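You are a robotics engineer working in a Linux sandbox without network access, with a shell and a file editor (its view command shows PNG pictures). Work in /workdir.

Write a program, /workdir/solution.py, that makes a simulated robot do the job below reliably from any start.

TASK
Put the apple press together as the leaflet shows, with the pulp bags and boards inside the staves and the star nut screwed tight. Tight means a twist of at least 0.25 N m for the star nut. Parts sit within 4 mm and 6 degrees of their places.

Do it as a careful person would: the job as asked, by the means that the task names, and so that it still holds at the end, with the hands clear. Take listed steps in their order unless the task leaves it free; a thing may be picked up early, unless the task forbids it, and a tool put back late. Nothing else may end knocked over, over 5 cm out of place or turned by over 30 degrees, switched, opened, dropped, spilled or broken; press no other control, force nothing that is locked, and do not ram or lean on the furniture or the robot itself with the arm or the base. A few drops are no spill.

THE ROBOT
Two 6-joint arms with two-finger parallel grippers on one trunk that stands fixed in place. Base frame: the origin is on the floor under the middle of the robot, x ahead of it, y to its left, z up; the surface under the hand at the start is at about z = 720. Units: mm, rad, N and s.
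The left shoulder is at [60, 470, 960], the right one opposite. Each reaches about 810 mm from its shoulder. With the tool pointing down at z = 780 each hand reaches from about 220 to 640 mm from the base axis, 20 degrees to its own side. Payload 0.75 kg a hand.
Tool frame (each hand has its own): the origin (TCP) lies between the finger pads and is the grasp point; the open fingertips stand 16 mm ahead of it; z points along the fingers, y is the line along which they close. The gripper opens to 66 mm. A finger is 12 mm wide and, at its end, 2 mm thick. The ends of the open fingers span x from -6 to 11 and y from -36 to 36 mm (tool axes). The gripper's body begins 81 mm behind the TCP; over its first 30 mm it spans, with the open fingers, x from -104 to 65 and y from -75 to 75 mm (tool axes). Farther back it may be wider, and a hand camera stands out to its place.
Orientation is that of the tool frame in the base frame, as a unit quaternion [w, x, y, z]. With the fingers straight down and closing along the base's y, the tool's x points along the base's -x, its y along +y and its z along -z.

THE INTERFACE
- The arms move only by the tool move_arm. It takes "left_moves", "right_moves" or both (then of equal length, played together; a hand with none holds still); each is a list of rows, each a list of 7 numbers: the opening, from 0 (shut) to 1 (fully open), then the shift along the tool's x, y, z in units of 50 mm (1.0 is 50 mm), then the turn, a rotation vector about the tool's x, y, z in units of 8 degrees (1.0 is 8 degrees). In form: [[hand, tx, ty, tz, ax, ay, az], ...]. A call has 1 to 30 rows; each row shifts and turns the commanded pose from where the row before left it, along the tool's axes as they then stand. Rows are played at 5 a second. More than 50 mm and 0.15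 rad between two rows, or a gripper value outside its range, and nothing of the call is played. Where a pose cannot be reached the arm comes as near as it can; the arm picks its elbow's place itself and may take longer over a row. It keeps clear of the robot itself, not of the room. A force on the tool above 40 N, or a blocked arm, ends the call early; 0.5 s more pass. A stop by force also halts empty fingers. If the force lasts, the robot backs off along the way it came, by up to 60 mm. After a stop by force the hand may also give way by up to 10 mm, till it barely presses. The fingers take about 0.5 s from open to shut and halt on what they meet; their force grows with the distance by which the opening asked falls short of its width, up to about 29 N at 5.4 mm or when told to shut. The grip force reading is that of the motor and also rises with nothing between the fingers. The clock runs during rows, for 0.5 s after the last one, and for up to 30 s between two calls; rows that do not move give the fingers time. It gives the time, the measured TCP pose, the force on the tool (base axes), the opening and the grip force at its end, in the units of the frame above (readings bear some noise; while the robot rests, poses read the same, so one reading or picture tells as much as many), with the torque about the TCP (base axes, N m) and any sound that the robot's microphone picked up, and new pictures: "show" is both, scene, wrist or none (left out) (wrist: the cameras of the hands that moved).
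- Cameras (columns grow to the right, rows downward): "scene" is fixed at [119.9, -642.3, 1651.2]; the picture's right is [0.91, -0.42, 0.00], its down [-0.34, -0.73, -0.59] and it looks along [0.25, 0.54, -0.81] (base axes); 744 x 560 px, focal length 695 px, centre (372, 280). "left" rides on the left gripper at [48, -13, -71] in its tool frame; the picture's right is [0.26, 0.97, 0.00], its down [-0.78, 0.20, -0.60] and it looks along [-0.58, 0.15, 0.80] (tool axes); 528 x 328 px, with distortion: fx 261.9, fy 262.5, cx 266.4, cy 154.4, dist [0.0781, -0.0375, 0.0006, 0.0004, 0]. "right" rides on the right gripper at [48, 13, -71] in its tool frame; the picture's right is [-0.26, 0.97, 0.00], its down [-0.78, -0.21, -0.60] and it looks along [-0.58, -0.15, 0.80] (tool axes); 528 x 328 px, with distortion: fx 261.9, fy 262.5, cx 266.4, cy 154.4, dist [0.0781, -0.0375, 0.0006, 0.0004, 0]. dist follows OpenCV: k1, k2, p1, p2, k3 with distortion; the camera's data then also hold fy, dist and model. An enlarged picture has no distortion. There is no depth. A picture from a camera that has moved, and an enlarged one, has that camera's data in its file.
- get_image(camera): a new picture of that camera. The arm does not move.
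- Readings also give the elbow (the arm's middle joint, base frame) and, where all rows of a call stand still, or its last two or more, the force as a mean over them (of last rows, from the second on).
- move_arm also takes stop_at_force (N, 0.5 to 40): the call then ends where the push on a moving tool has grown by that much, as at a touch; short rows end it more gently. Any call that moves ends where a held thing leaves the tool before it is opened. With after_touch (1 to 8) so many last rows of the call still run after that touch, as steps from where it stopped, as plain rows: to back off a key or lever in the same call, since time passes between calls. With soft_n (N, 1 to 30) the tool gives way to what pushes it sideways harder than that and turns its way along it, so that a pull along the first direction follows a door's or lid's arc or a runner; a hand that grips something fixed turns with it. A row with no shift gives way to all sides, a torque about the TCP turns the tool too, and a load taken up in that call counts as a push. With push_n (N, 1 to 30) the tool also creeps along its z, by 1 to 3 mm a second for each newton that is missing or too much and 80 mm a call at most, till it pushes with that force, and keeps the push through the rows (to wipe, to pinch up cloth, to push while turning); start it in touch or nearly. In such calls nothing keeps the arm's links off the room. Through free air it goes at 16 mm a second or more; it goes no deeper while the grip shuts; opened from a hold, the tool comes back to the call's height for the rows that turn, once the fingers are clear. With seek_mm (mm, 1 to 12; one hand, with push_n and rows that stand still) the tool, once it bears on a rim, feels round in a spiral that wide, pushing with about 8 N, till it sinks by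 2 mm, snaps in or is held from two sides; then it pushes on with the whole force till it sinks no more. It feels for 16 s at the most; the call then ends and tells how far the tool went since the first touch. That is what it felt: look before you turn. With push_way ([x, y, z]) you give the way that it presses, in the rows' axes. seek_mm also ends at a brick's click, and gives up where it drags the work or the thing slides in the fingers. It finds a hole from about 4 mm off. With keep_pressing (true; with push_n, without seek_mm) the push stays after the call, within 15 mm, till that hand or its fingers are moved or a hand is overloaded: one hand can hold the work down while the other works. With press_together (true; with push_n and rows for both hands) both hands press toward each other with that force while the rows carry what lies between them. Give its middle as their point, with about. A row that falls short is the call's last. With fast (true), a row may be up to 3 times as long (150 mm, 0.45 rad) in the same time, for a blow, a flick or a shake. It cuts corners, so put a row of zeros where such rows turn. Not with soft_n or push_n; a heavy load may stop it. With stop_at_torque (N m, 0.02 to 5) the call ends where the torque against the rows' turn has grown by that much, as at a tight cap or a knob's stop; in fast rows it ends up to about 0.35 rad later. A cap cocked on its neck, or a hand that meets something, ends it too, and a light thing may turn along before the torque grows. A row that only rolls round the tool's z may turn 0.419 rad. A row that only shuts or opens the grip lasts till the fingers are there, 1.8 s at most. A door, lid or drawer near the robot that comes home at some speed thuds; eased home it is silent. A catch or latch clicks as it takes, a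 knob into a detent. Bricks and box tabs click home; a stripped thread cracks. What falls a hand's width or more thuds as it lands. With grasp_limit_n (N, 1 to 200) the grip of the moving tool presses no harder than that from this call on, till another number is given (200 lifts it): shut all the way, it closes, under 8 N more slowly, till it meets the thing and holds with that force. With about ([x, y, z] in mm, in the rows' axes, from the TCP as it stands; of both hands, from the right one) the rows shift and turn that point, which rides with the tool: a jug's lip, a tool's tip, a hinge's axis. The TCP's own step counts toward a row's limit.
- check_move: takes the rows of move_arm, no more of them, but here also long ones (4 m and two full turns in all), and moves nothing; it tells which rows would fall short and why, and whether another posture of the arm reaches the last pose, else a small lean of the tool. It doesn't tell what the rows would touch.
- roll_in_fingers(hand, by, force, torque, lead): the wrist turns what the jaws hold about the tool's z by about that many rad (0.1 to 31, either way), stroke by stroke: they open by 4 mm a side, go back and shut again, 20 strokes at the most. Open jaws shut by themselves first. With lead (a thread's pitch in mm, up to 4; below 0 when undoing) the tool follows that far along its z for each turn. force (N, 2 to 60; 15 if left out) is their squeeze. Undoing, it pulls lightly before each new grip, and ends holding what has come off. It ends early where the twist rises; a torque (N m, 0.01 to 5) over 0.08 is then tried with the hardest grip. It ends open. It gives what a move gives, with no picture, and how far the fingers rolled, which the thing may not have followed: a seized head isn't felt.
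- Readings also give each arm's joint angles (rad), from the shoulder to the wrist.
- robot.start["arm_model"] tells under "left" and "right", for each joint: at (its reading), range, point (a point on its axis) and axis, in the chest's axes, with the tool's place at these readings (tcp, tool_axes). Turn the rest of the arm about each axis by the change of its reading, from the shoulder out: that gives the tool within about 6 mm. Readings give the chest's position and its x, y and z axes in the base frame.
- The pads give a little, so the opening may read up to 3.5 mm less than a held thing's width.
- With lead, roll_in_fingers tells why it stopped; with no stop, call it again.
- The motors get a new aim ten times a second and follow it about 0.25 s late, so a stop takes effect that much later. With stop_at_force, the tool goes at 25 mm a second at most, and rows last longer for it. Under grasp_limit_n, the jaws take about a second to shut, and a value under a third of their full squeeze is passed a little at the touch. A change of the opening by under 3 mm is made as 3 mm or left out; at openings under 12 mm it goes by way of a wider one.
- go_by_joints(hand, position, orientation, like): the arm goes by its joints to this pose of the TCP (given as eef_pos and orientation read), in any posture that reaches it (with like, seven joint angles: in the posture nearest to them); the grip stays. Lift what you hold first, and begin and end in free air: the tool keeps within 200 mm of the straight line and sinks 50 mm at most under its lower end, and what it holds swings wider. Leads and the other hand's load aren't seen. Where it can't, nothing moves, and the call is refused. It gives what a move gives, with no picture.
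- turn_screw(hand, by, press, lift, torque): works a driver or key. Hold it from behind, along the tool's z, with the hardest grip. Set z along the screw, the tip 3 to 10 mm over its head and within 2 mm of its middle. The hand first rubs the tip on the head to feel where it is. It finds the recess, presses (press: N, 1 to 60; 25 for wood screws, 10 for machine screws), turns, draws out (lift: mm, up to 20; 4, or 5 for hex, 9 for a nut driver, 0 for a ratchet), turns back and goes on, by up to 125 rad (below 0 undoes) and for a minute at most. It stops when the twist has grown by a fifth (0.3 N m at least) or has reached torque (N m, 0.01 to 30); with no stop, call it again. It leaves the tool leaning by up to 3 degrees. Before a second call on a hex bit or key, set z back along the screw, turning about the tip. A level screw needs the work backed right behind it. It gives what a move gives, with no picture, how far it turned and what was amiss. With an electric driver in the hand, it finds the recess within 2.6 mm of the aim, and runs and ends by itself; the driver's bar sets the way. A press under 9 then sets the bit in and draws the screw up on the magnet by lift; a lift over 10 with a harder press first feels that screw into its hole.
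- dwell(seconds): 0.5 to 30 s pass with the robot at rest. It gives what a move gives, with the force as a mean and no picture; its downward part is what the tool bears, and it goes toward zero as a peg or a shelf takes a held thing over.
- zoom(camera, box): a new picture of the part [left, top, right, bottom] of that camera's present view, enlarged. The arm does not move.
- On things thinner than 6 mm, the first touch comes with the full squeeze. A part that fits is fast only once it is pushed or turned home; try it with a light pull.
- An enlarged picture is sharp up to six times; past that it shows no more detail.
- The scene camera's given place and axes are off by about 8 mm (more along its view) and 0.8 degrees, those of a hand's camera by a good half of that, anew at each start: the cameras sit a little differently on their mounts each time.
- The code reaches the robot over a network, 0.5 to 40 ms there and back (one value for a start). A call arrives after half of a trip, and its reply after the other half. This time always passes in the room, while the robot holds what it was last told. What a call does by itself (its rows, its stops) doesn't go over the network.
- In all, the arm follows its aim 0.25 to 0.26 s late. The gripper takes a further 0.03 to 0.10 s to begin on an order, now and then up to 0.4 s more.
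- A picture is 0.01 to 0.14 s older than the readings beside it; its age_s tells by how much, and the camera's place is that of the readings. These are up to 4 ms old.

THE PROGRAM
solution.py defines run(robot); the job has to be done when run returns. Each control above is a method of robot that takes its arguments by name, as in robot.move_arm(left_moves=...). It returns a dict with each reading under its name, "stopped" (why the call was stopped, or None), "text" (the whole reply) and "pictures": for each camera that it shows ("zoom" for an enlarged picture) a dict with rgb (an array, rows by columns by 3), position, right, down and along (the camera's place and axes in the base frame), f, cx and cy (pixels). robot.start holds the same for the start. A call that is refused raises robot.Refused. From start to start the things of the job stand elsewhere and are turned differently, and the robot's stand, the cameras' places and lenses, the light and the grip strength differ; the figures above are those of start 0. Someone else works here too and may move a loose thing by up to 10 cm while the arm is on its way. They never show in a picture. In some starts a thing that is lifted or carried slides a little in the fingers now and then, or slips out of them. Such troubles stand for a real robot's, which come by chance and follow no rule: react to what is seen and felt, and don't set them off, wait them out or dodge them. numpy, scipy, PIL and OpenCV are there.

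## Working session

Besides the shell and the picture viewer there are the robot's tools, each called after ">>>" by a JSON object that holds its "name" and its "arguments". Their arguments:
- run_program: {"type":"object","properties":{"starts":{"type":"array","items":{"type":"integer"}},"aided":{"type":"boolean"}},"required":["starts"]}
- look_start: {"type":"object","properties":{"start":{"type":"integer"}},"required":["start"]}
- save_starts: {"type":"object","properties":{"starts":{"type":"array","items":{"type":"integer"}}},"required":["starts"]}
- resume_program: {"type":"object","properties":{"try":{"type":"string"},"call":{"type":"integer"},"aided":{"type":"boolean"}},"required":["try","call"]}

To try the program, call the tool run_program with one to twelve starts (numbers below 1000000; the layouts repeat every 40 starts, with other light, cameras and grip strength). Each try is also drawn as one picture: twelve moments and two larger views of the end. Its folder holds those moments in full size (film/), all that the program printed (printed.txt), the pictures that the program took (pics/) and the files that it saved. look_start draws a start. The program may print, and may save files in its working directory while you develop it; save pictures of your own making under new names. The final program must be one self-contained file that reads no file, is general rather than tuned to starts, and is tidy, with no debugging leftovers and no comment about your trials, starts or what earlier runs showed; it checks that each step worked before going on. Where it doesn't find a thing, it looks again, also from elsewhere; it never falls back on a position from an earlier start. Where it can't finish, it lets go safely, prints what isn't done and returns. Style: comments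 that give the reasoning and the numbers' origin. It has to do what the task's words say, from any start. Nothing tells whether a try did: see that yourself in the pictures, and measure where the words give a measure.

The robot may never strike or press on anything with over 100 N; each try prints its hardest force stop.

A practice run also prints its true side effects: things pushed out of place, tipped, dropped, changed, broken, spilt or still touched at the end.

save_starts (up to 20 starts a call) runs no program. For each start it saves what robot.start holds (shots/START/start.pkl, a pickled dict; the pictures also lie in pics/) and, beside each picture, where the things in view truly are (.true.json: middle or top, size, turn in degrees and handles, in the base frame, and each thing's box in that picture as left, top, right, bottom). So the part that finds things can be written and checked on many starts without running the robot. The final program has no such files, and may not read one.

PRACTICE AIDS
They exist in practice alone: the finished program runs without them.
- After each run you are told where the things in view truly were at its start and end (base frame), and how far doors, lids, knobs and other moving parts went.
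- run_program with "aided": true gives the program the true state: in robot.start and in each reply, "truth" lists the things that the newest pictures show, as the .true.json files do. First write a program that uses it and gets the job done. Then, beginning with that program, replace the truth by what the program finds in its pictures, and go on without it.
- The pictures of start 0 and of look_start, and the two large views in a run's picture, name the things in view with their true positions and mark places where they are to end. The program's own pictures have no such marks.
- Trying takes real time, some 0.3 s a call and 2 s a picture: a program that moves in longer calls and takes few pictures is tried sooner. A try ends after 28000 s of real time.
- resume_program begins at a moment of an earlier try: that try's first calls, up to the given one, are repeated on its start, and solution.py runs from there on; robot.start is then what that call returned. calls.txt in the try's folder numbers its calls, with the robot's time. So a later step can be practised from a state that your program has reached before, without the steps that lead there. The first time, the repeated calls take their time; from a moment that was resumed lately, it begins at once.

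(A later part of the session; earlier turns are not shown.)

```bash
cd /workdir && cat src/p72_survey.py
```

```text
# ------------------------------------------------------------------ survey

WORK_AREA = np.array([190, 740, -680, 600])     # x from, to, y from, to: the table as far as an arm reaches
# Round the rim and on the spindle's top; a camera that has these in view sees the whole pan.
PAN_POINTS = np.r_[ring(circle(92, 8), 46), [[0, 0, SPINDLE_TOP]]]
SPOUT_POINTS = np.array([[0, -99, 30], [0, -104, 28], [0, -109, 24]])
PAN_DOUBT = spread((25, 25, 0.3), (0.03, 0.03, 5))      # it stands flat on the table
LIKE_ENOUGH = 0.33      # close up, parts come to a likeness of 0.45 to 0.8, and grain and shadows to under 0.25


def samples(thing, T=None):
    """Some points all over a thing's surface, a little outside it."""
    mesh = thing.kind.mesh
    some = slice(None, None, len(mesh.points) // 40 + 1)
    return apply(thing.T if T is None else T, mesh.points[some] + 0.5 * mesh.outward[some])


def centre(thing):
    return apply(thing.T, thing.kind.mesh.middle)


class Survey(Cell):
    """Finding the pan, calibrating on it, and finding everything else."""

    def __init__(self, robot):
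        super().__init__(robot)
        self.pan = None
        self.probe = Thing(self.belief, PAN, np.eye(4), spread(1, 1))      # stands in for candidates

    def nearest_arm(self, point):
        return min(self.arms, key=lambda arm: np.linalg.norm(point - shoulder(arm.sign)))

    def weigh(self, kind, T, doubt, pictures):
        """Fit a candidate: its likeness and its pose."""
        self.probe.kind = kind
        self.probe.put(T, doubt)
        fit = Fit(self.probe, pictures, self.bodies())
        return fit.likeness, fit.T

    # The pan is fixed to the table, and is the landmark for everything else.

    def find_pan(self):
        for arm in sorted(self.arms, key=lambda a: abs(a.tool[1, 3])):
            self.go(arm, HOME)
        for x, y in ((430, -30), (430, -30), (400, -220), (400, 160), (560, -30)):
            arm = self.arms[y < 0] if abs(y) > 100 else self.arms[self.random.integers(2)]
            q = self.viewpoint(arm, np.array([[x, y, TABLE + 40]]), (380, 430), (62, 88))
            if q is not None:
                self.go(arm, q)
                pictures = [self.picture(arm.camera)]
                weighed = [self.weigh(PAN, T, spread((6, 6, 0.3), (0.03, 0.03, 8)), pictures)
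                           for T in search(PAN, pictures, WORK_AREA, TABLE, 5)]
                value, T = max(weighed, key=lambda w: w[0], default=(0, None))
                if value > LIKE_ENOUGH:
                    self.pan = self.add(PAN, shift(*T[:2, 3], TABLE) @ turn(Z, heading(T)), PAN_DOUBT)
                    return
        raise Stuck("the pan was not found")

    def calibrate(self):
        """Show the pan to each hand's camera from all sorts of postures."""
        views = []
        for arm in sorted(self.arms, key=lambda a: -effort(a.q, HOME)):
            been = [arm.q]

            def sameness(_, q):
                distance = np.min([np.linalg.norm((q - b) * [2, 2, 2, 1, 1.5, 0.7], axis=1) for b in been], 0)
                return -2.5 * np.minimum(distance, 1.8)

            for elevation in ((65, 88), (50, 70), (30, 50), (55, 80), (30, 50), (40, 60)):
                points = apply(self.pan.T, PAN_POINTS)
                q = self.viewpoint(arm, points, (240, 380), elevation, sameness, 0.75)
                if q is not None:
                    self.go(arm, q)
                    been.append(q)
                    views.append((self.picture(arm.camera, points, 35), [a.reading for a in self.arms]))
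                    self.sight_pan([views[-1][0]])
            self.go(arm, HOME)
        # The first fits began degrees off, where errors do not add up linearly.  So all are done again.
        now = [a.reading for a in self.arms]
        for owner in self.arms + [a.camera for a in self.arms]:
            self.belief.restart(owner.block, np.diag(owner.doubt ** 2))
        self.pan.put(self.pan.T, PAN_DOUBT)
        good = []
        for picture, readings in views + [(None, now)]:
            for arm, reading in zip(self.arms, readings):
                arm.arrive(reading)
            if picture and self.sight_pan([picture]):
                good.append(picture.freeze())
        if any(sum(p.camera is a.camera for p in good) < 3 for a in self.arms):
            raise Stuck("the arms could not be calibrated on the pan")
        self.find_spout(good)

    def sight_pan(self, pictures):
        """Correct cameras and arms by the pan, where these pictures show enough of it."""
        fit = self.fit(self.pan, pictures)
        good = fit.amount > 40 and fit.likeness > 0.3 and fit.surprise < 9
        if good:
            fit.accept()
        return good

    def find_spout(self, pictures):
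        """Turn the pan's frame by whole pockets till its -y is where something red sticks out from the rim."""
        ways = [self.pan.T @ turn(Z, rad(30 * k)) for k in range(12)]
        red = []
        for T in ways:
            points = apply(T, SPOUT_POINTS)
            red.append(np.mean([0] + [v for p in pictures for v in p.colour_map("red")[
                p.whole(p.pixels(apply(inv(p.T), points)))][self.outside_pan(p, points)]]))
        order = np.argsort(red)
        if red[order[-1]] < red[order[-2]] + 0.15:
            raise Stuck("the pan's spout was not made out")
        self.pan.relabel(turn(Z, rad(30 * order[-1])))

    def outside_pan(self, picture, points):
        """Which points a picture shows against something else than the pan."""
        eye = picture.T[:3, 3]
        beyond = points + (points - eye) * ((points[:, 2] - TABLE - 10) / (eye[2] - points[:, 2]))[:, None]
        return unhidden(picture, beyond, self.bodies())

    # The loose things.

    def cover(self, region, times):
        """Wide pictures, frozen, that show each place in a region so many times."""
        places = np.stack(np.meshgrid(np.arange(*region[:2], 45.0), np.arange(*region[2:], 45.0), TABLE + 25),
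                          -1).reshape(-1, 3)
        places = places[np.linalg.norm(places - centre(self.pan), axis=1) > 110]
        lacking, pictures, eyes = np.full(len(places), float(times)), [], [np.zeros(3)]
        near = np.linalg.norm(places[:, None] - places, axis=2) < 130

        def sameness(T, _):
            return -np.minimum(np.min([np.linalg.norm(T[:, :3, 3] - e, axis=1) for e in eyes], 0), 150) / 100

        for arm in sorted(self.arms, key=lambda a: -effort(a.q, HOME)):
            mine = np.array([self.nearest_arm(p) is arm for p in places])
            for _ in range(3 * times):
                worst = np.argmax(near @ (lacking * mine))
                if near[worst] @ (lacking * mine) < 5:
                    break
                some = near[worst] & (lacking > 0)
                q = self.viewpoint(arm, places[some], (300, 420), (48, 85), sameness, 0.7)
                if q is None:
                    lacking[some] *= 0.4
                    continue
                self.go(arm, q)
                pictures.append(self.picture(arm.camera))
                self.sight_pan(pictures[-1:])
                eyes.append(pictures[-1].freeze().T[:3, 3])
                seen = unhidden(pictures[-1], places, self.bodies()) & (np.linalg.norm(places - eyes[-1], axis=1) < 540)
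                lacking = np.maximum(lacking - seen, 0)
        return pictures

    def candidates(self, kind, pictures, region, count, level=(TABLE + BOARD_TOP) / 2):
        """Places in frozen pictures where a thing of this kind may be, as (likeness, pose), the surest first."""
        weighed = []
        for T in search(kind, pictures, region, level, count):
            middle = apply(T, kind.mesh.middle)
            near = [p for p in pictures if unhidden(p, middle[None], self.bodies())[0]]
            near = sorted(near, key=lambda p: np.linalg.norm(p.T[:3, 3] - middle) / p.f)[:4]
            if near:
                doubt = spread((6, 6, 0.5), (0.1, 0.1, 2)) if kind in (RACK, MAT, LEAFLET) else spread(4, 4)
                value, T = self.weigh(kind, T, doubt, near)
                weighed.append((value * (0.7 if len(near) == 1 else 1), T))
        return sorted(weighed, key=lambda w: -w[0])

    def vacant(self, kind, T):
        """Whether a thing could be at T without lying in another."""
        others = Placed([s for t in self.things if t.kind not in (MAT, TRAY) for s in t.solids()])
        return Placed([(s, T) for s in kind.solids]).gap(others, 0) > -5

    def confirm(self, things):
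        """Look closely at each thing from two directions.  Those that prove not to be there are returned."""
        looks = {t: [] for t in things}      # (direction, whether it was seen)

        def undecided():
            return [t for t in things if sum(ok for _, ok in looks[t]) < 2 and sum(not ok for _, ok in looks[t]) < 2]

        def novelty(thing, eyes):
            ways = eyes - centre(thing)
            ways = ways / np.linalg.norm(ways, axis=-1, keepdims=True)
            return np.min([np.linalg.norm(ways - way, axis=-1) for way, _ in looks[thing] + [(-Z, True)]], 0)

        while undecided():
            target = min(undecided(), key=lambda t: min(np.linalg.norm(centre(t) - a.tool[:3, 3]) for a in self.arms))
            arm, q = self.nearest_arm(centre(target)), None
            for share, far in ((0.9, 320), (0.6, 450)):
                q = q if q is not None else self.viewpoint(
                    arm, samples(target), (190, far), (35, 85),
                    lambda T, _: -4 * np.minimum(novelty(target, T[:, :3, 3]), 0.6), share, but=[target])
            if q is None:
                looks[target].append((Z, False))
                continue
            self.go(arm, q)
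            eye = arm.camera.T[:3, 3]
            for thing in undecided():
                bodies = self.bodies(but=[thing]) + self.robot_solids()
                if thing is target or (novelty(thing, eye) > 0.4 and np.linalg.norm(eye - centre(thing)) < 400 and
                                       self.in_sight(arm.camera.T, arm.camera, samples(thing), bodies) > 0.9):
                    pictures = [self.picture(arm.camera, samples(thing), 22)]
                    fit = self.fit(thing, pictures)
                    if thing.kind is HOOP and fit.likeness > LIKE_ENOUGH:
                        self.find_lugs(thing, fit)
                        fit = self.fit(thing, pictures)
                    looks[thing].append((unit(eye - centre(thing)), fit.likeness > LIKE_ENOUGH))
                    if fit.likeness > LIKE_ENOUGH:
                        fit.accept()
        false = [t for t in things if sum(ok for _, ok in looks[t]) < 2]
        for thing in things:
            if thing not in false:
                self.ground(thing)
        return false

    def ground(self, thing):
        """Where a thing seems to lie flat on the table or a work board, believe that it does."""
        T, bottom = thing.T, apply(thing.T, thing.kind.mesh.corners)[:, 2].min()
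        for rest, _ in thing.kind.rests:
            tipped = np.cross(T[:3, :3] @ rest[2, :3], Z)
            x, y, z = centre(thing)
            z -= apply(rest, thing.kind.mesh.middle)[2]
            level = TABLE if z < (TABLE + BOARD_TOP) / 2 else BOARD_TOP
            if np.linalg.norm(tipped) < rad(2.5) and abs(z - level) < 4 and abs(bottom - level) < 5:
                A = np.array([[0, 0, 1, y, -x, 0], [0, 0, 0, 1, 0, 0], [0, 0, 0, 0, 1, 0]]) @ thing.twist()
                H = np.diag(1 / np.square([0.4, rad(0.4), rad(0.4)]))
                return self.belief.learn(A, np.zeros((3, 3)), H, H @ [level - z, *tipped[:2]])

    def find_lugs(self, hoop, fit):
        """The band fits equally well at any turn and outweighs the lugs, so they are sought by themselves."""
        lugs, turns = Mesh(*LUGS), np.radians(np.arange(-90, 90, 2.0))
        support = np.zeros(len(turns))
        for picture, d in zip(fit.pictures, fit.delta.reshape(-1, 7)):
            for k, angle in enumerate(turns):
                o = Outline(picture, lugs, moved(fit.start, d) @ turn(Z, angle), picture.robot_solids)
                edges = picture.edge_maps(2)[(direction_bins(o.normals), *picture.whole(o.uv))]
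                red = picture.colour_map("red")[picture.whole(o.within)]
                support[k] += o.weights @ (edges + 0.3 * red) / (o.weights.sum() + 10)
        best = turns[np.argmax(support + 0.02 * (turns == 0))]
        if abs(best) > rad(3):
            hoop.relabel(turn(Z, best))
            hoop.loosen(spread(0, (0, 0, 2)), np.eye(4))

    def hunt(self, things, pictures, region):
        """Find these things in frozen pictures, and make sure of each.  Returns those that were not found."""
        self.things = [t for t in self.things if t not in things]
        kinds = dict.fromkeys(t.kind for t in things)
        places = {k: [T for value, T in self.candidates(k, pictures, region, 3 + 3 * sum(t.kind is k for t in things))
                      if value > 0.15] for k in kinds}
        missing = list(things)
        for _ in range(4):
            tried = []
            for thing in missing:
                places[thing.kind] = [T for T in places[thing.kind] if self.vacant(thing.kind, T)]
                if places[thing.kind]:
                    thing.put(places[thing.kind].pop(0), spread(4, 4))
                    self.things.append(thing)
                    tried.append(thing)
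            if not tried:
                break
            false = self.confirm(tried)
            self.things = [t for t in self.things if t not in false]
            missing = [t for t in missing if t not in self.things]
        return missing

    def find_leaflet(self):
        """It stands behind the pan, higher than anything else."""
        x, y = self.pan.T[:2, 3]
        pictures = []
        for arm in self.arms * 2:
            q = self.viewpoint(arm, np.array([[x + 250, y, TABLE + 110]]), (430, 600), (25, 55),
                               lambda T, _: -3 * T[:, 0, 2])
            if q is not None:
                self.go(arm, q)
                pictures.append(self.picture(arm.camera).freeze())
                self.go(arm, HOME)
            if len(pictures) > 1:
                for value, T in self.candidates(LEAFLET, pictures, (x + 150, x + 480, y - 300, y + 300), 4, TABLE)[:1]:
                    if value > LIKE_ENOUGH:
                        self.add(LEAFLET, T, spread(2, 1))
                        self.unexplored = UNEXPLORED[:1]
                        return
        raise Stuck("the leaflet was not found")

    def find_boards(self, pictures):
        """The bare work board, and the one with the staves.  Returns whether both are known now."""
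        if not self.all_of(TRAY):
            for value, T in self.candidates(RACK, pictures, WORK_AREA, 4, BOARD_TOP)[:1]:
                if value > 0.25:
                    self.add_rack(T, pictures)
        if self.all_of(TRAY) and not self.all_of(MAT):
            y = self.pan.T[1, 3]
            beyond = (WORK_AREA[2], y) if centre(self.all_of(TRAY)[0])[1] > y else (y, WORK_AREA[3])
            for value, T in self.candidates(MAT, pictures, (*WORK_AREA[:2], *beyond), 6, TABLE)[:1]:
                if value > 0.3:
                    self.add(MAT, T, spread(2, 1))
        return bool(self.all_of(MAT))

    def add_rack(self, T, pictures):
        def wooden(T):
            points = apply(T, ring(rectangle(100, 200) + [170, 0], 0))
            return np.mean([0] + [v for p in pictures for v in p.colour_map("beech")[
                p.whole(p.pixels(apply(inv(p.T), points)))][unhidden(p, points)]])

        # Shifted by one socket it would fit nearly as well, so those places are weighed too.
        near = sorted(pictures, key=lambda p: -unhidden(p, apply(T, RACK.mesh.corners)).sum())[:4]
        T = max((self.weigh(RACK, T @ shift(x, y), spread((2, 2, 0.5), (0.1, 0.1, 1)), near)
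                 for x, y in ((0, 0), (0, 44), (0, -44), (62, 0), (-62, 0))), key=lambda w: w[0])[1]
        # Its board goes on for 250 mm on one side of the staves.
        T = max((T, T @ turn(Z, math.pi)), key=wooden)
        self.add(TRAY, T, spread(1, 0.5))
        for socket in SOCKETS:
            self.add(STAVE, T @ socket, spread((1.5, 1.5, 1), (1, 1, 2)))

    def survey(self):
        self.find_pan()
        self.calibrate()
        self.find_leaflet()
        missing = [Thing(self.belief, kind, np.eye(4), spread(1, 1))
                   for kind in (HOOP, BAG, BAG, BLOCK, NUT, WASHER, BOARD, BOARD)]
        x, y = self.pan.T[:2, 3]
        # The parts are laid out within an arm's length of the pan; failing that, the whole table is searched.
        for region in (np.clip([x - 220, x + 200, y - 480, y + 440], WORK_AREA[[0, 0, 2, 2]], WORK_AREA[[1, 1, 3, 3]]),
                       WORK_AREA, WORK_AREA):
            pictures = self.cover(region, 3)
            complete = self.find_boards(pictures)
            missing = self.hunt(missing, pictures, WORK_AREA)
            if complete and not missing:
                self.unexplored = []
                return
        lost = [t.kind.name for t in missing] + [k.name for k in (TRAY, MAT) if not self.all_of(k)]
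        raise Stuck("not found: " + ", ".join(lost))
```

```bash
cd /workdir && cat src/p74_plans.py src/p75_hands.py src/p90_job.py
```

```text
# ------------------------------------------------------------------- plans

class Seat:
    """A part's place in the press, given in the pan's axes.

    The part begins to enter it `mouth` mm higher up and has to be `within` so many mm of its line by then.
    Each of `ways` is (cost, points in the seat's axes from just over the mouth out into free air).
    """

    def __init__(self, kind, local, mouth, within, room, ways):
        self.kind, self.local, self.mouth, self.within, self.room, self.ways = kind, local, mouth, within, room, ways


def on_spindle(kind, z):
    mouth = SPINDLE_TOP - z
    return Seat(kind, shift(z=z), mouth, 0.9, 5, [(0, [(0, 0, mouth + 4.5), (0, 0, mouth + 32)]),
                                                  (0.4, [(0, 0, mouth + 4.5), (0, 0, mouth + 16)])])


# A stave that came straight down could catch on the board, 4 mm beside it.  So it comes in low: from outside
# or, where the arm is too short for that, from the side on which there is no stave yet.
STAVE_WAYS = [(toll + extra, [(0, 0, 23), (2, 0, high - 2), (x, y, high)])
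              for high, extra in ((55, 0), (36, 0.3)) for x, y, toll in ((22, 0, 0), (9, 22, 0.2), (9, -22, 0.2))]
BAG_SEATS = [Seat(BAG, turn(Z, a) @ shift(z=FLOOR), 18.5, 1.3, 3, [(0, [(0, 0, 24), (0, 0, 42), (0, 25, 45)])])
             for a in (0, math.pi)]
BOARD_SEATS = [Seat(BOARD, turn(Z, a) @ shift(z=115), 0, 1.3, 3, [(0, [(0, 0, 6), (0, 0, 24), (0, 25, 27)])])
               for a in (0, math.pi)]
STAVE_SEATS = [Seat(STAVE, turn(Z, rad(30 * k)) @ shift(POCKET_RADIUS, 0, FLOOR), 18.5, 0.9, 3, STAVE_WAYS)
               for k in range(12)]
HOOP_SEAT = Seat(HOOP, shift(z=132), 18, 0.9, 4, [(0, [(0, 0, 22), (0, 0, 68)])])
BLOCK_SEAT, WASHER_SEAT, NUT_SEAT = on_spindle(BLOCK, 131), on_spindle(WASHER, 159.5), on_spindle(NUT, 171.5)
# The leaflet's steps 2 to 9.  Within a step the order is free.
STEPS = [BAG_SEATS, BOARD_SEATS, STAVE_SEATS[:6], STAVE_SEATS[6:], [HOOP_SEAT], [BLOCK_SEAT], [WASHER_SEAT], [NUT_SEAT]]
DETOUR = 2.0        # what it costs to put a thing down on the way and take it anew


class Planner(Survey):
    """Choosing the order of the parts, and for each the arm, the grasp and any stop on the way."""

    def __init__(self, robot):
        super().__init__(robot)
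        self.shunned = []       # places that proved not to be bare table

    def loose(self, kind):
        return [t for t in self.all_of(kind) if t.seat is None]

    def sources(self, things):
        sources = []
        for thing in things:
            if thing.holder:
                sources.append(Held(thing, GRASPS[thing.kind].only(inv(thing.local), thing.holder.width + 1)))
            else:
                # What the other arm might reach as well is left for it.
                toll = 0.0005 * (900 - max(np.linalg.norm(centre(thing) - shoulder(a.sign)) for a in self.arms))
                sources.append(Berth(self, thing, thing.T, [(0, 0, 20), (0, 0, 45)], 6, max(toll, 0)))
        return sources

    def berths(self, seat, thing):
        T = self.pan.T @ seat.local
        berths = [Berth(self, thing, T, np.array(way) @ T[:3, :3].T, seat.room, toll, seat) for toll, way in seat.ways]
        return [b for b in berths if Placed(thing.solids(b.way[-1] @ T)).gap(b.obstacles, 8) >= 8]

    def order(self, seats):
        """The seats in an order in which no part stands in the way of a later one.

        It is found backwards: with all of them filled, the part that is easiest to take out goes in last.
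        """
        things, order = list(self.things), []
        parts = {seat: copy.copy(self.probe) for seat in seats}
        for seat, part in parts.items():
            part.kind, part.local = seat.kind, self.pan.T @ seat.local

        def cost(seat):
            anyhow = Held(parts[seat], GRASPS[seat.kind])
            return Transfer(self.arms, [(anyhow, berth) for berth in self.berths(seat, parts[seat])]).cost

        while parts:
            self.things = things + list(parts.values())
            order.insert(0, min(parts, key=cost))
            del parts[order[0]]
        self.things = things
        return order

    def level_at(self, x, y, radius):
        """The height of the table or work board at a place, or None if there is an edge within the radius."""
        for board in self.all_of(MAT) + self.all_of(TRAY):
            corners, at = board.kind.solids[0].corners[:, :2], apply(inv(board.T), (x, y, TABLE))[:2]
            inside = np.minimum(at - corners.min(0), corners.max(0) - at).min()
            if inside > -radius:
                return BOARD_TOP if inside > radius else None
        return TABLE

    def stations(self, thing):
        """Berths at which a thing can stand upright for a moment, round the pan and clear of everything."""
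        mesh, stations = thing.kind.mesh, []
        radius = np.linalg.norm((mesh.corners - mesh.middle)[:, :2], axis=1).max()
        others = Placed([s for t in self.things if t is not thing and not t.holder
                         for s in t.solids()[t.kind in (MAT, TRAY):]] + [(STAND, np.eye(4))])
        column = Solid(prism(circle(radius, 8), 0, 100))
        turns = np.arange(0, GRASPS[thing.kind].period - 0.01, rad(30))
        for x, y in self.pan.T[:2, 3] + np.mgrid[-140:141:35, -280:281:35].reshape(2, -1).T:
            level = self.level_at(x, y, radius + 6)
            if level and all(math.hypot(x - p[0], y - p[1]) > 45 for p in self.shunned):
                gap = Placed([(column, shift(x, y, level))]).gap(others, 45)
                stations += [Berth(self, thing, shift(x, y, level) @ turn(Z, a) @ shift(*-mesh.middle[:2]),
                                   [(0, 0, 6), (0, 0, 36)], 6, (45 - gap) / 60) for a in turns if gap > 15]
        return stations

    def plan(self, seat, things, detour=DETOUR):
        """The first transfer on the cheapest way of one of these things to a seat, directly or by a station."""
        sources, targets = self.sources(things), self.berths(seat, things[0])
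        best = Transfer(self.arms, [(s, t) for s in sources for t in targets])
        if best.cost < detour + 0.5:
            return best
        total = best.cost
        source = min(sources, key=lambda s: Transfer(self.arms, [(s, Held(s.thing, s.grasps))]).cost)
        stations = self.stations(source.thing)
        stations.sort(key=lambda s: s.toll + self.random.random()
                      + max(np.linalg.norm(s.T[:3, 3] - shoulder(a.sign)) for a in self.arms) / 300)
        for n, station in enumerate(stations):
            if n >= 150 and total < np.inf:
                break
            first = Transfer(self.arms, [(source, station)], total - detour)
            if first:
                second = Transfer(self.arms, [(station, t) for t in targets], total - detour - first.cost)
                if second:
                    best, total = first, first.cost + second.cost + detour
        if not best:
            raise Stuck(f"no way was found to bring a {seat.kind.name} to its place")
        return best


# ---------------------------------------------------------------- handling

class Lost(Exception):
    """A thing is not where it was thought to be, on the table or in the hand."""

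    def __init__(self, thing):
        self.thing = thing


def misfit(thing, T):
    """How far (mm, degrees) a thing is from a pose, or from the nearest that its symmetry makes the same."""
    D = inv(T) @ thing.T
    period = GRASPS[thing.kind].period
    twist = 0 if thing.kind in (BLOCK, WASHER, NUT) else math.degrees(wrap(heading(D), period))
    off = centre(thing) - apply(T, thing.kind.mesh.middle)
    off[2] = max(abs(off[2]) - 2.5, 0)      # what it rests on sets its height, which pictures tell to 2.5 mm
    return np.array([np.linalg.norm(off), math.hypot(lean(D), twist)])


class Hands(Planner):
    """Taking things up and putting them down, under the eyes of all three cameras."""

    def __init__(self, robot):
        super().__init__(robot)
        self.sighted = {}       # each camera's pose when it was last corrected by the pan

    # Looking.

    def sees(self, camera, thing):
        return self.in_sight(camera.T, camera, samples(thing), self.bodies(but=[thing]) + self.robot_solids())

    def pictures_of(self, thing, cameras=None, border=14.0):
        """New pictures from those cameras that have a thing in sight, each first corrected by the pan if it can be."""
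        pictures = []
        for camera in cameras or [self.scene] + [a.camera for a in self.arms]:
            if self.sees(camera, thing) > 0.2:
                if camera not in self.sighted or apart(camera.T, self.sighted[camera])[0] > 10:
                    if (self.sees(camera, self.pan) > 0.2
                            and self.sight_pan([self.picture(camera, apply(self.pan.T, PAN_POINTS))])):
                        self.sighted[camera] = camera.T
                pictures.append(self.picture(camera, samples(thing), border))
        return pictures

    def look(self, thing, doubts, about=None, cameras=None):
        """Fit a thing anew, allowing that it has moved by each of `doubts` in turn.  Returns whether it was seen.

        A wider doubt wins only by a clearly better fit, as it gives more room to a false one.
        """
        pictures = self.pictures_of(thing, cameras)
        if not pictures:
            return False
        about = shift(*thing.kind.mesh.middle) if about is None else about
        before, best = self.belief.P.copy(), (LIKE_ENOUGH - 0.1, None, None)
        for doubt in doubts:
            thing.loosen(doubt, about)
            fit = self.fit(thing, pictures)
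            if fit.likeness > best[0] + 0.05:
                best = fit.likeness, fit, self.belief.P
            self.belief.P = before.copy()
            if fit.likeness > 0.5 and fit.surprise < 4.5:
                break
        if best[1]:
            self.belief.P = best[2]
            best[1].accept()
        return bool(best[1])

    def look_in_hand(self, arm):
        """See how a thing sits in the fingers now: it can slide along the pads and turn between them."""
        thing = arm.load
        doubts = [spread((1, 0.2, 1), (0.3, 1.5, 0.3)), spread((4, 0.5, 4), (1.5, 6, 1.5)), spread((8, 1, 8), (4, 18, 4))]
        if arm.width < arm.gripped - 5:
            raise Lost(thing)
        return self.look(thing, doubts, inv(thing.local) @ shift(*PAD))

    def watch(self, arm, points, postures, anew=False):
        """Have the other hand's camera on these points of this arm's load, well clear of all these postures.

        The load turns most easily about the line along which the fingers close, which shows best along that line.
        """
        other, closing = self.other(arm), arm.tool_at(postures[0])[:3, 1]
        avoid = Placed([s for q in postures for s in arm.with_load(q)])
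        screens = arm.solids(postures[0])
        eye = other.camera.T
        if (not anew and np.linalg.norm(eye[:3, 3] - points.mean(0)) < 400 and abs(eye[:3, 2] @ closing) > 0.4
                and Placed(other.solids()).gap(avoid, 40) >= 40
                and self.in_sight(eye, other.camera, points, self.bodies([arm.load]) + screens + other.solids()) > 0.7):
            return

        def cost(T, _):
            sameness = np.maximum(0, 1 - np.linalg.norm(T[:, :3, 3] - eye[:3, 3], axis=1) / 150)
            return -2.5 * np.abs(T[:, :3, 2] @ closing) + 5 * anew * sameness

        for share, far in ((0.85, 340), (0.6, 430), (0.35, 600)):
            q = self.viewpoint(other, points, (210, far), (10, 60), cost, share, [arm.load], avoid, screens)
            way = q is not None and self.route(other, other.q, q)
            if way:
                return other.follow(other.through(way))
        self.go(other, HOME)

    # Taking.

    def approach(self, arm, T):
        """Go to a tool pose, the other arm drawing back if it stands too near."""
        q, other = arm.joints_for(T), self.other(arm)
        if Placed(arm.with_load(q)).gap(Placed(other.solids()), 35) < 35:
            self.go(other, HOME)
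        self.go(arm, q)

    def bring(self, arm, T, onward, point, within, tries):
        """Home in on the tool pose T till a point (tool axes) is so near its line towards the pose `onward`."""
        way = unit(onward[:3, 3] - T[:3, 3])
        for k in range(tries + 1):
            miss = apply(arm.tool, point) - apply(T, point)
            if (np.linalg.norm(np.cross(miss, way)) < within and abs(miss @ way) < 2.5) or k == tries:
                break
            arm.home_in(T, onward)

    def take(self, transfer):
        arm, berth, thing = transfer.arm, transfer.source, transfer.source.thing
        opening = min(transfer.width + 2 * berth.room, FULL_OPENING)
        if abs(arm.opening - opening) > 3:
            arm.set_opening(opening)
        self.approach(arm, thing.T @ transfer.grasp @ shift(z=-BACK))
        planned = thing.T
        if not self.look(thing, [spread((1, 1, 0.3), (0.3, 0.3, 1)), spread((6, 6, 1), (1, 1, 8))]):
            raise Lost(thing)
        if (np.array(apart(thing.T, planned)) > (6, 8)).any():
            return False
        tool = thing.T @ transfer.grasp
        arm.glide(tool @ shift(z=-BACK + 1), tool)
        self.bring(arm, tool, tool @ shift(z=10), PAD, 1.5, 3)
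        arm.set_opening(0)
        arm.send(arm.rows_to(arm.aim) * 2)
        # The pads give, so the opening reads up to 3.5 mm less than the thing's width.
        if not -5 < arm.width - transfer.width < 3:
            self.let_go(arm, opening)
            raise Lost(thing)
        self.hold(arm, thing)
        arm.glide(*[w @ arm.tool for w in berth.way], speed=0.35)
        return True

    def hold(self, arm, thing):
        """The pads centre the thing and turn it square to them; along them it may be anywhere near."""
        arm.load, arm.gripped = thing, arm.width
        thing.put(thing.T, spread(0, 0), arm)
        thing.loosen(spread((2, 1.2, 2), (1.5, 3, 2)), inv(thing.local) @ shift(*PAD))

    # Putting down.

    def let_go(self, arm, opening):
        if arm.load:
            arm.load.put(arm.load.T, spread(1, 1))
        arm.load = None
        arm.set_opening(opening)
        arm.glide(arm.tool @ shift(z=-BACK), gain=0)

    def arrive(self, transfer):
        """Bring the held thing to just over the mouth of its berth.  Returns False if the plan no longer holds."""
        arm, berth, thing = transfer.arm, transfer.target, transfer.arm.load

        def tool(way):
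            return way @ transfer.goal @ inv(thing.local)

        def steady():
            """Whether the thing is seen, and sits in the fingers much as the plan took it to."""
            if not self.look_in_hand(arm):
                self.watch(arm, points, postures, anew=True)
                if not self.look_in_hand(arm):
                    raise Lost(thing)
            return (np.array(apart(inv(thing.local), transfer.grasp)) < (4, 4)).all()

        low, high = berth.way[0], berth.way[-1]
        postures = [arm.joints_for(tool(w)) for w in berth.way + [np.eye(4), shift(z=60) @ high]]
        points = np.r_[samples(thing, low @ transfer.goal), samples(thing, high @ transfer.goal)]
        self.watch(arm, points, postures)
        self.approach(arm, tool(high))
        if not steady():
            return False
        arm.glide(*[tool(w) for w in berth.way[::-1]], speed=0.35, gain=0.4)
        if not steady():
            arm.glide(*[w @ inv(low) @ arm.tool for w in berth.way[1:]], speed=0.35, gain=0)
            return False
        self.bring(arm, tool(low), tool(np.eye(4)), thing.local[:3, 3], berth.seat.within if berth.seat else 3, 5)
        return True

    def sink(self, arm, goal, height):
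        """Push the held thing down, by its command, till it would be so high over the pose `goal`."""
        left = arm.load.T[2, 3] - goal[2, 3] - height
        if left > 0:
            arm.nudge(*[-Z * s for s in np.linspace(0, left, math.ceil(left / 3) + 1)[1:]])
        return arm.load.T[2, 3] - goal[2, 3]

    def enter(self, arm, goal, mouth):
        """Get the held thing through the mouth of its seat.  Returns whether it went in.

        Where it catches, the soft arm presses it on the rim with some 7 N while a small circle finds the opening.
        """
        height = self.sink(arm, goal, max(mouth - 11, 0))
        for radius in (2.5, 3.5):
            if height > mouth - 5.5:
                arm.nudge(*[radius * (rot(Z * rad(a)) @ X) for a in range(0, 361, 45)], np.zeros(3))
                height = arm.load.T[2, 3] - goal[2, 3]
        return height <= mouth - 5.5

    def deliver(self, transfer, leeway):
        """Put the held thing down within `leeway` (mm, degrees) of its berth.  Returns False if it is still held."""
        arm, berth, thing, goal = transfer.arm, transfer.target, transfer.arm.load, transfer.goal
        if not self.arrive(transfer):
            return False
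        mouth = berth.seat.mouth if berth.seat else 0
        if not mouth or self.enter(arm, goal, mouth):
            # Pressed hard, the arm would give way sideways and drag the thing along.
            if self.sink(arm, goal, -1.0) > 2.5 and mouth:
                self.sink(arm, goal, -2.0)
            if self.look_in_hand(arm) and (misfit(thing, goal) < leeway).all():
                self.let_go(arm, arm.gripped + 1 + 2 * berth.room)
                return True
        rise = shift(z=goal[2, 3] - thing.T[2, 3])
        arm.glide(*[w @ rise @ arm.tool for w in berth.way], speed=0.3, gain=0)
        return False


# --------------------------------------------------------------------- job

class Job(Hands):
    """The leaflet's steps, each part checked in its place before the next."""

    def held(self):
        return [arm.load for arm in self.arms if arm.load]

    def find_again(self, thing):
        """Look for a thing that was moved or has fallen: near where it was, then all over the table."""
        x, y, _ = centre(thing)
        if thing.holder:
            thing.holder.load = None
        thing.put(thing.T, spread(1, 1))
        thing.seat = None
        self.things.remove(thing)
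        near = np.clip([x - 140, x + 140, y - 140, y + 140], WORK_AREA[[0, 0, 2, 2]], WORK_AREA[[1, 1, 3, 3]])
        for region in (near, WORK_AREA):
            if not self.hunt([thing], self.cover(region, 3), region):
                return
        raise Stuck(f"a {thing.kind.name} was lost")

    def move_once(self, seat, things, detour, leeway):
        """One transfer towards a seat.  Returns the thing if it was put down, else None."""
        transfer = self.plan(seat, self.held() or things, detour)
        thing = transfer.source.thing
        if not (thing.holder or self.take(transfer)):
            return None
        if not self.deliver(transfer, leeway if transfer.target.seat else (10, 2.5)):
            return None
        if not self.look(thing, [spread(0.5, 0.5), spread(4, 4), spread(8, 12)]):
            raise Lost(thing)
        if transfer.target.seat and (misfit(thing, transfer.goal) < leeway + 0.5).all():
            thing.seat = seat
        return thing

    def fill(self, seat):
        things, detour = self.loose(seat.kind), DETOUR
        for attempt in range(12):
            # The task allows 4 mm and 6 degrees; at first, half of that is kept for what the cameras may miss.
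            leeway = np.array([2.0, 3.2]) * (1 + attempt / 15)
            try:
                thing = self.move_once(seat, things, detour, leeway)
            except Lost as lost:
                self.find_again(lost.thing)
                continue
            if thing and thing.seat:
                return
            if thing:
                things, detour = [thing], 3 * detour
        raise Stuck(f"a {seat.kind.name} would not go into its place")

    def work(self):
        for step in STEPS:
            for seat in self.order([s for s in step if all(t.seat is not s for t in self.things)]):
                self.fill(seat)
```

```bash
cd /workdir && cat dev/harness.py dev/h_job.py dev/t_job.py dev/t_res.py dev/mk.sh dev/build.py dev/m.py dev/sub.py dev/dv.py
```

```text
# ---- dev harness: call counter, log, overlays, checkpoints
import pickle,time,traceback,os,io,sys
np.set_printoptions(precision=2,suppress=True,linewidth=220)
class Counted:
    def __init__(s,r): s.r=r; s.n=0; s.start=r.start; s.Refused=r.Refused; s.truth=r.start.get('truth'); s.last=r.start
    def __getattr__(s,k):
        f=getattr(s.r,k)
        def g(**kw):
            s.n+=1; r=f(**kw); s.last=r
            if r.get('truth'): s.truth=r['truth']
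            if r.get('stopped'): log('STOP',k,r['stopped'])
            return r
        return g
ROB=None; T0=time.time()
def log(*a):
    with open('log.txt','a') as f: print('%4d %5.0f'%(ROB.n if ROB else 0,(ROB.last.get('t') or 0) if ROB else 0),*['%.2f'%x if isinstance(x,float) else x for x in a],file=f)
def _statics():
    d={k:v for k,v in globals().items() if isinstance(v,(type,Kind,Mesh))}
    for k,v in list(d.items()):
        if isinstance(v,Kind): d[k+'.mesh']=v.mesh
    for k in('UNEXPLORED','FINGERS','PALM','LIMBS'):
        for i,v in enumerate(globals()[k]): d[f'{k}{i}']=v
    for i,v in enumerate([s for st in STEPS for s in st]): d[f'SEAT{i}']=v
    d['robot']=ROB; return d
def checkpoint(obj,tag):
    ids={id(v):k for k,v in _statics().items()}
    class P(pickle.Pickler):
        def persistent_id(s,o): return ids.get(id(o))
    for a in obj.arms: a.reply={k:v for k,v in a.reply.items() if k!='pictures'}
    with open(f'ck_{ROB.n}.pkl','wb') as f: P(f).dump(obj)
    log('CHECKPOINT',tag)
def vec(arm,k): return np.array(arm.reply[arm.name+"_"+k])
def restore(path):
    d=_statics()
    class U(pickle.Unpickler):
        def persistent_load(s,k): return d[k]
    ROB.n=int(path.rsplit('_',1)[1][:-4]); return U(open(path,'rb')).load()
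def overlay(p,items):
    im=p.rgb.copy()
    for o,col in items:
        for u in o.uv: cv2.circle(im,tuple(int(round(x*16)) for x in u),12,col,-1,cv2.LINE_AA,4)
    return im
_fit=Cell.fit; FITS=[0]
def _logfit(self,thing,pictures):
    f=_fit(self,thing,pictures); FITS[0]+=1; os.makedirs('dbg',exist_ok=True); d=difference(f.T,thing.T)
    log('  fit',FITS[0],thing.kind.name,''.join(p.camera.name[0] for p in pictures),'like %.2f score %.2f col %.2f n %.0f surp %.1f'%(f.likeness,f.score,f.colour,f.amount,f.surprise),'moved',d[:3],np.degrees(d[3:]))
    for p,o in zip(pictures,f.outlines(f.delta)):
        cv2.imwrite('dbg/%04d_%03d_%s_%s.jpg'%(ROB.n,FITS[0],thing.kind.name.split()[0],p.camera.name[0]),overlay(p,[(o,(0,255,0))])[...,::-1])
    return f
Cell.fit=_logfit
def begin(robot):
    global ROB; ROB=Counted(robot); return ROB
def describe(c):
    for t in c.things:
        if t.kind is not STAVE: log(t.kind.name,centre(t),'z',t.T[2,3],'lean',lean(t.T),'yaw',math.degrees(heading(t.T)))
    for a in c.arms: log(a.name,'off',np.degrees(a.errors[:6]),'base',a.errors[24:],'cast',a.camera.cast)
def logged(cls,name,fmt):
    f=getattr(cls,name)
    def g(self,*a,**k):
        r=f(self,*a,**k); log(name,*fmt(self,r,*a,**k)); return r
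    setattr(cls,name,g)
logged(Survey,'candidates',lambda s,r,kind,*a:(kind.name,' | '.join('%.2f (%.0f,%.0f) l%.0f'%(v,*apply(T,kind.mesh.middle)[:2],lean(T)) for v,T in r[:5])))
logged(Survey,'confirm',lambda s,r,things:([t.kind.name for t in things],'false:',[t.kind.name for t in r]))
_cover=Survey.cover
def _savecover(self,*a):
    r=_cover(self,*a); os.makedirs('dbg',exist_ok=True); log('cover',len(r))
    for i,p in enumerate(r): cv2.imwrite('dbg/%04d_cover%02d.jpg'%(ROB.n,i),p.rgb[...,::-1])
    return r
Survey.cover=_savecover
# ---- dev: logging of the job's steps
def _seatname(s): return '%s%d'%(s.kind.name,round(math.degrees(heading(s.local))/30)%12) if s else 'station'
def rel(th,goal):
    d=difference(th.T,goal); R=goal[:3,:3]; return 'off',R.T@d[:3],np.degrees(R.T@d[3:])
logged(Planner,'order',lambda s,r,seats:[_seatname(x) for x in r])
logged(Planner,'plan',lambda s,r,seat,things,*a:(_seatname(seat),r.arm.name,'held' if r.source.thing.holder else centre(r.source.thing),'->',_seatname(r.target.seat),r.goal[:3,3],'cost',r.cost,'tilt %.0f'%(180-lean(r.grasp)),'w',float(r.width),'way',r.target.way[-1][:3,3]))
logged(Hands,'take',lambda s,r,t:(r,'width',float(t.arm.width),'of',float(t.width)))
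logged(Hands,'arrive',lambda s,r,t:(r,*rel(t.arm.load,t.goal),'grasp off %.1f mm %.1f deg'%apart(inv(t.arm.load.local),t.grasp)))
logged(Hands,'enter',lambda s,r,arm,goal,m:(r,*rel(arm.load,goal),'F',vec(arm,'wrist_force')))
logged(Hands,'deliver',lambda s,r,t,*a:(r,*rel(t.source.thing,t.goal)))
logged(Hands,'sink',lambda s,r,arm,goal,h:(h,*rel(arm.load,goal),'F',vec(arm,'wrist_force')))
logged(Hands,'bring',lambda s,r,arm,T,on,pt,*a:('miss',apply(arm.tool,pt)-apply(T,pt)))
def truth_of(c,th):
    r=ROB.get_image(camera='scene'); tr=r.get('truth') or []; key=dict(bag='bag',board='board',stave='stave').get(th.kind.name,th.kind.name)
    T=[t for t in tr if key in t['name']]; pn=[t for t in tr if 'pan' in t['name']]
    if not T or not pn: return None
    P=shift(*pn[0]['centre'][:2],720)@turn(Z,rad(pn[0]['yaw']))@shift(0,11); near=apply(inv(c.pan.T),centre(th)); t=min(T,key=lambda t:np.linalg.norm(apply(inv(P),t['centre'])-near))
    d=apply(inv(P),t['centre'])-near
    return (d,t['yaw']-pn[0]['yaw'],t['tilt']) if np.linalg.norm(d)<25 else None
_fill=Job.fill
def _logfill(s,seat):
    _fill(s,seat); th=[t for t in s.things if t.seat is seat][0]
    log('FILLED',_seatname(seat),'misfit %.1f mm %.1f deg'%tuple(misfit(th,s.pan.T@seat.local)),*(['truth-belief',truth_of(s,th)] if ROB.truth else [])); checkpoint(s,_seatname(seat))
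Job.fill=_logfill
_fa=Job.find_again
def _logfa(s,th): log('LOST',th.kind.name,centre(th),'held' if th.holder else ''); _fa(s,th); log('FOUND',th.kind.name,centre(th),'lean',lean(th.T))
Job.find_again=_logfa
def adopt(c):
    "an old checkpoint becomes a Job"
    c.__class__=Job
    for k,v in dict(shunned=[],sighted={}).items(): c.__dict__.setdefault(k,v)
    for t in c.things+[c.probe]: t.__dict__.setdefault('seat',None)
    for a in c.arms: a.__dict__.setdefault('gripped',0.); a.__dict__.setdefault('command',forward(a.sign,a.aim))
    return c
_lg=Hands.let_go
def _loglg(s,arm,o):
    if not arm.load: log('let go of nothing, width',float(arm.width))
    _lg(s,arm,o)
Hands.let_go=_loglg
def run(robot):
    r=begin(robot); c=Job(r)
    try:
        for a in c.arms: a.anchor()
        c.survey(); describe(c); checkpoint(c,"surveyed"); _all=STEPS[:]
        for step in STEPS[:-1]:
            for seat in c.order(step): c.fill(seat)
    except Exception: log(traceback.format_exc()); print('FAILED',traceback.format_exc().splitlines()[-1])
    print('calls',r.n,'real',round(time.time()-T0),'cpu',round(time.process_time()),'seated',sum(t.seat is not None for t in c.things))
# resume: the checkpoint is chosen by matching the robot's readings
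import glob
def pick(robot,pattern):
    for f in sorted(glob.glob(pattern),reverse=True):
        c=restore(f)
        if all(np.abs(a.reading-read_joints(robot.start,a.name)).max()<.01 for a in c.arms): log('restored',f); return adopt(c)
    c=adopt(restore(sorted(glob.glob(pattern))[-1])); log('readings differ')
    for a in c.arms: a.take(robot.start); a.anchor()
    return c
def run(robot):
    r=begin(robot); c=pick(robot,CK)
    try:
        for step in STEPS[:UPTO]:
            for seat in c.order([s for s in step if all(t.seat is not s for t in c.things)]): c.fill(seat)
    except Exception: log(traceback.format_exc()); print('FAILED',traceback.format_exc().splitlines()[-1])
    print('calls',r.n,'real',round(time.time()-T0),'cpu',round(time.process_time()),'seated',sum(t.seat is not None for t in c.things))
#!/bin/bash
# dev/mk.sh 'checkpoint glob' UPTO [tail]
echo "CK='/workdir/runs/$1'; UPTO=$2" > /tmp/ck.py
cd /workdir && python dev/build.py dev/harness.py dev/h_job.py /tmp/ck.py dev/t_res.py $3
import sys,glob
src=''.join(open(f).read() for f in sorted(glob.glob('/workdir/src/p*.py')))
for t in sys.argv[1:]: src+='\n\n'+open(t).read()
open('/workdir/solution.py','w').write(src); compile(src,'solution.py','exec'); print(src.count('\n'),'lines')
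# usage: python dev/m.py START  -> runs solution.py on the mock in /tmp/mock
import sys,os,shutil; n=int(sys.argv[1]); wd=f'/tmp/mock{n}'; shutil.rmtree(wd,ignore_errors=True); os.makedirs(wd); os.chdir(wd)
exec(compile(open('/workdir/solution.py').read(),'/workdir/solution.py','exec')); exec(open('/workdir/dev/mock.py').read())
COL.update(beech=(190,150,108),cream=(215,195,160))
K={k.name:k for k in list(globals().values()) if isinstance(k,Kind)}; lay=[]
for k,T in pickle.load(open(f'/workdir/dev/lay/{n}.pkl','rb')): lay.append((K[k],T))
P=[T for k,T in lay if k is PAN][0]; R=[T for k,T in lay if k is TRAY][0]
lay+=[(Kind('pan','red',[],[box(-4,4,-112,-92,22,32)]),P),(Kind('mat','beech',[],[box(-60,250,-135,135,-9,0)]),R)]
run(Mock(n,lay))
def sub(f,a,b):
    f='/workdir/'+f; s=open(f).read(); assert s.count(a)==1,(f,s.count(a),a); open(f,'w').write(s.replace(a,b))
def cut(f,a,z,b=''):
    "replace from the start of text a up to (not including) text z"
    f='/workdir/'+f; s=open(f).read(); i=s.index(a); j=s.index(z,i) if z else len(s); open(f,'w').write(s[:i]+b+s[j:])
# python dev/dv.py RUN glob [cols] [scale] -> /tmp/v.png montage of dbg pictures
import sys,glob,cv2,numpy as np,os
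fs=[]
for g in sys.argv[2].split(','): fs+=sorted(glob.glob(f'/workdir/runs/{sys.argv[1]}/dbg/{g}*'))
cols=int(sys.argv[3]) if len(sys.argv)>3 else 3; sc=float(sys.argv[4]) if len(sys.argv)>4 else 1
w,h=int(528*sc),int(328*sc); M=np.zeros((h*((len(fs)+cols-1)//cols),w*cols,3),np.uint8)
for k,f in enumerate(fs):
    im=cv2.imread(f); s=min(w/im.shape[1],h/im.shape[0]); im=cv2.resize(im,None,fx=s,fy=s,interpolation=cv2.INTER_AREA if s<1 else cv2.INTER_CUBIC)[:h,:w]
    for c,t in(((0,0,0),3),((255,255,255),1)): cv2.putText(im,os.path.basename(f)[:-4],(4,16),0,.5,c,t)
    M[k//cols*h:k//cols*h+im.shape[0],k%cols*w:k%cols*w+im.shape[1]]=im
cv2.imwrite('/tmp/v.png',M); print(len(fs))
```

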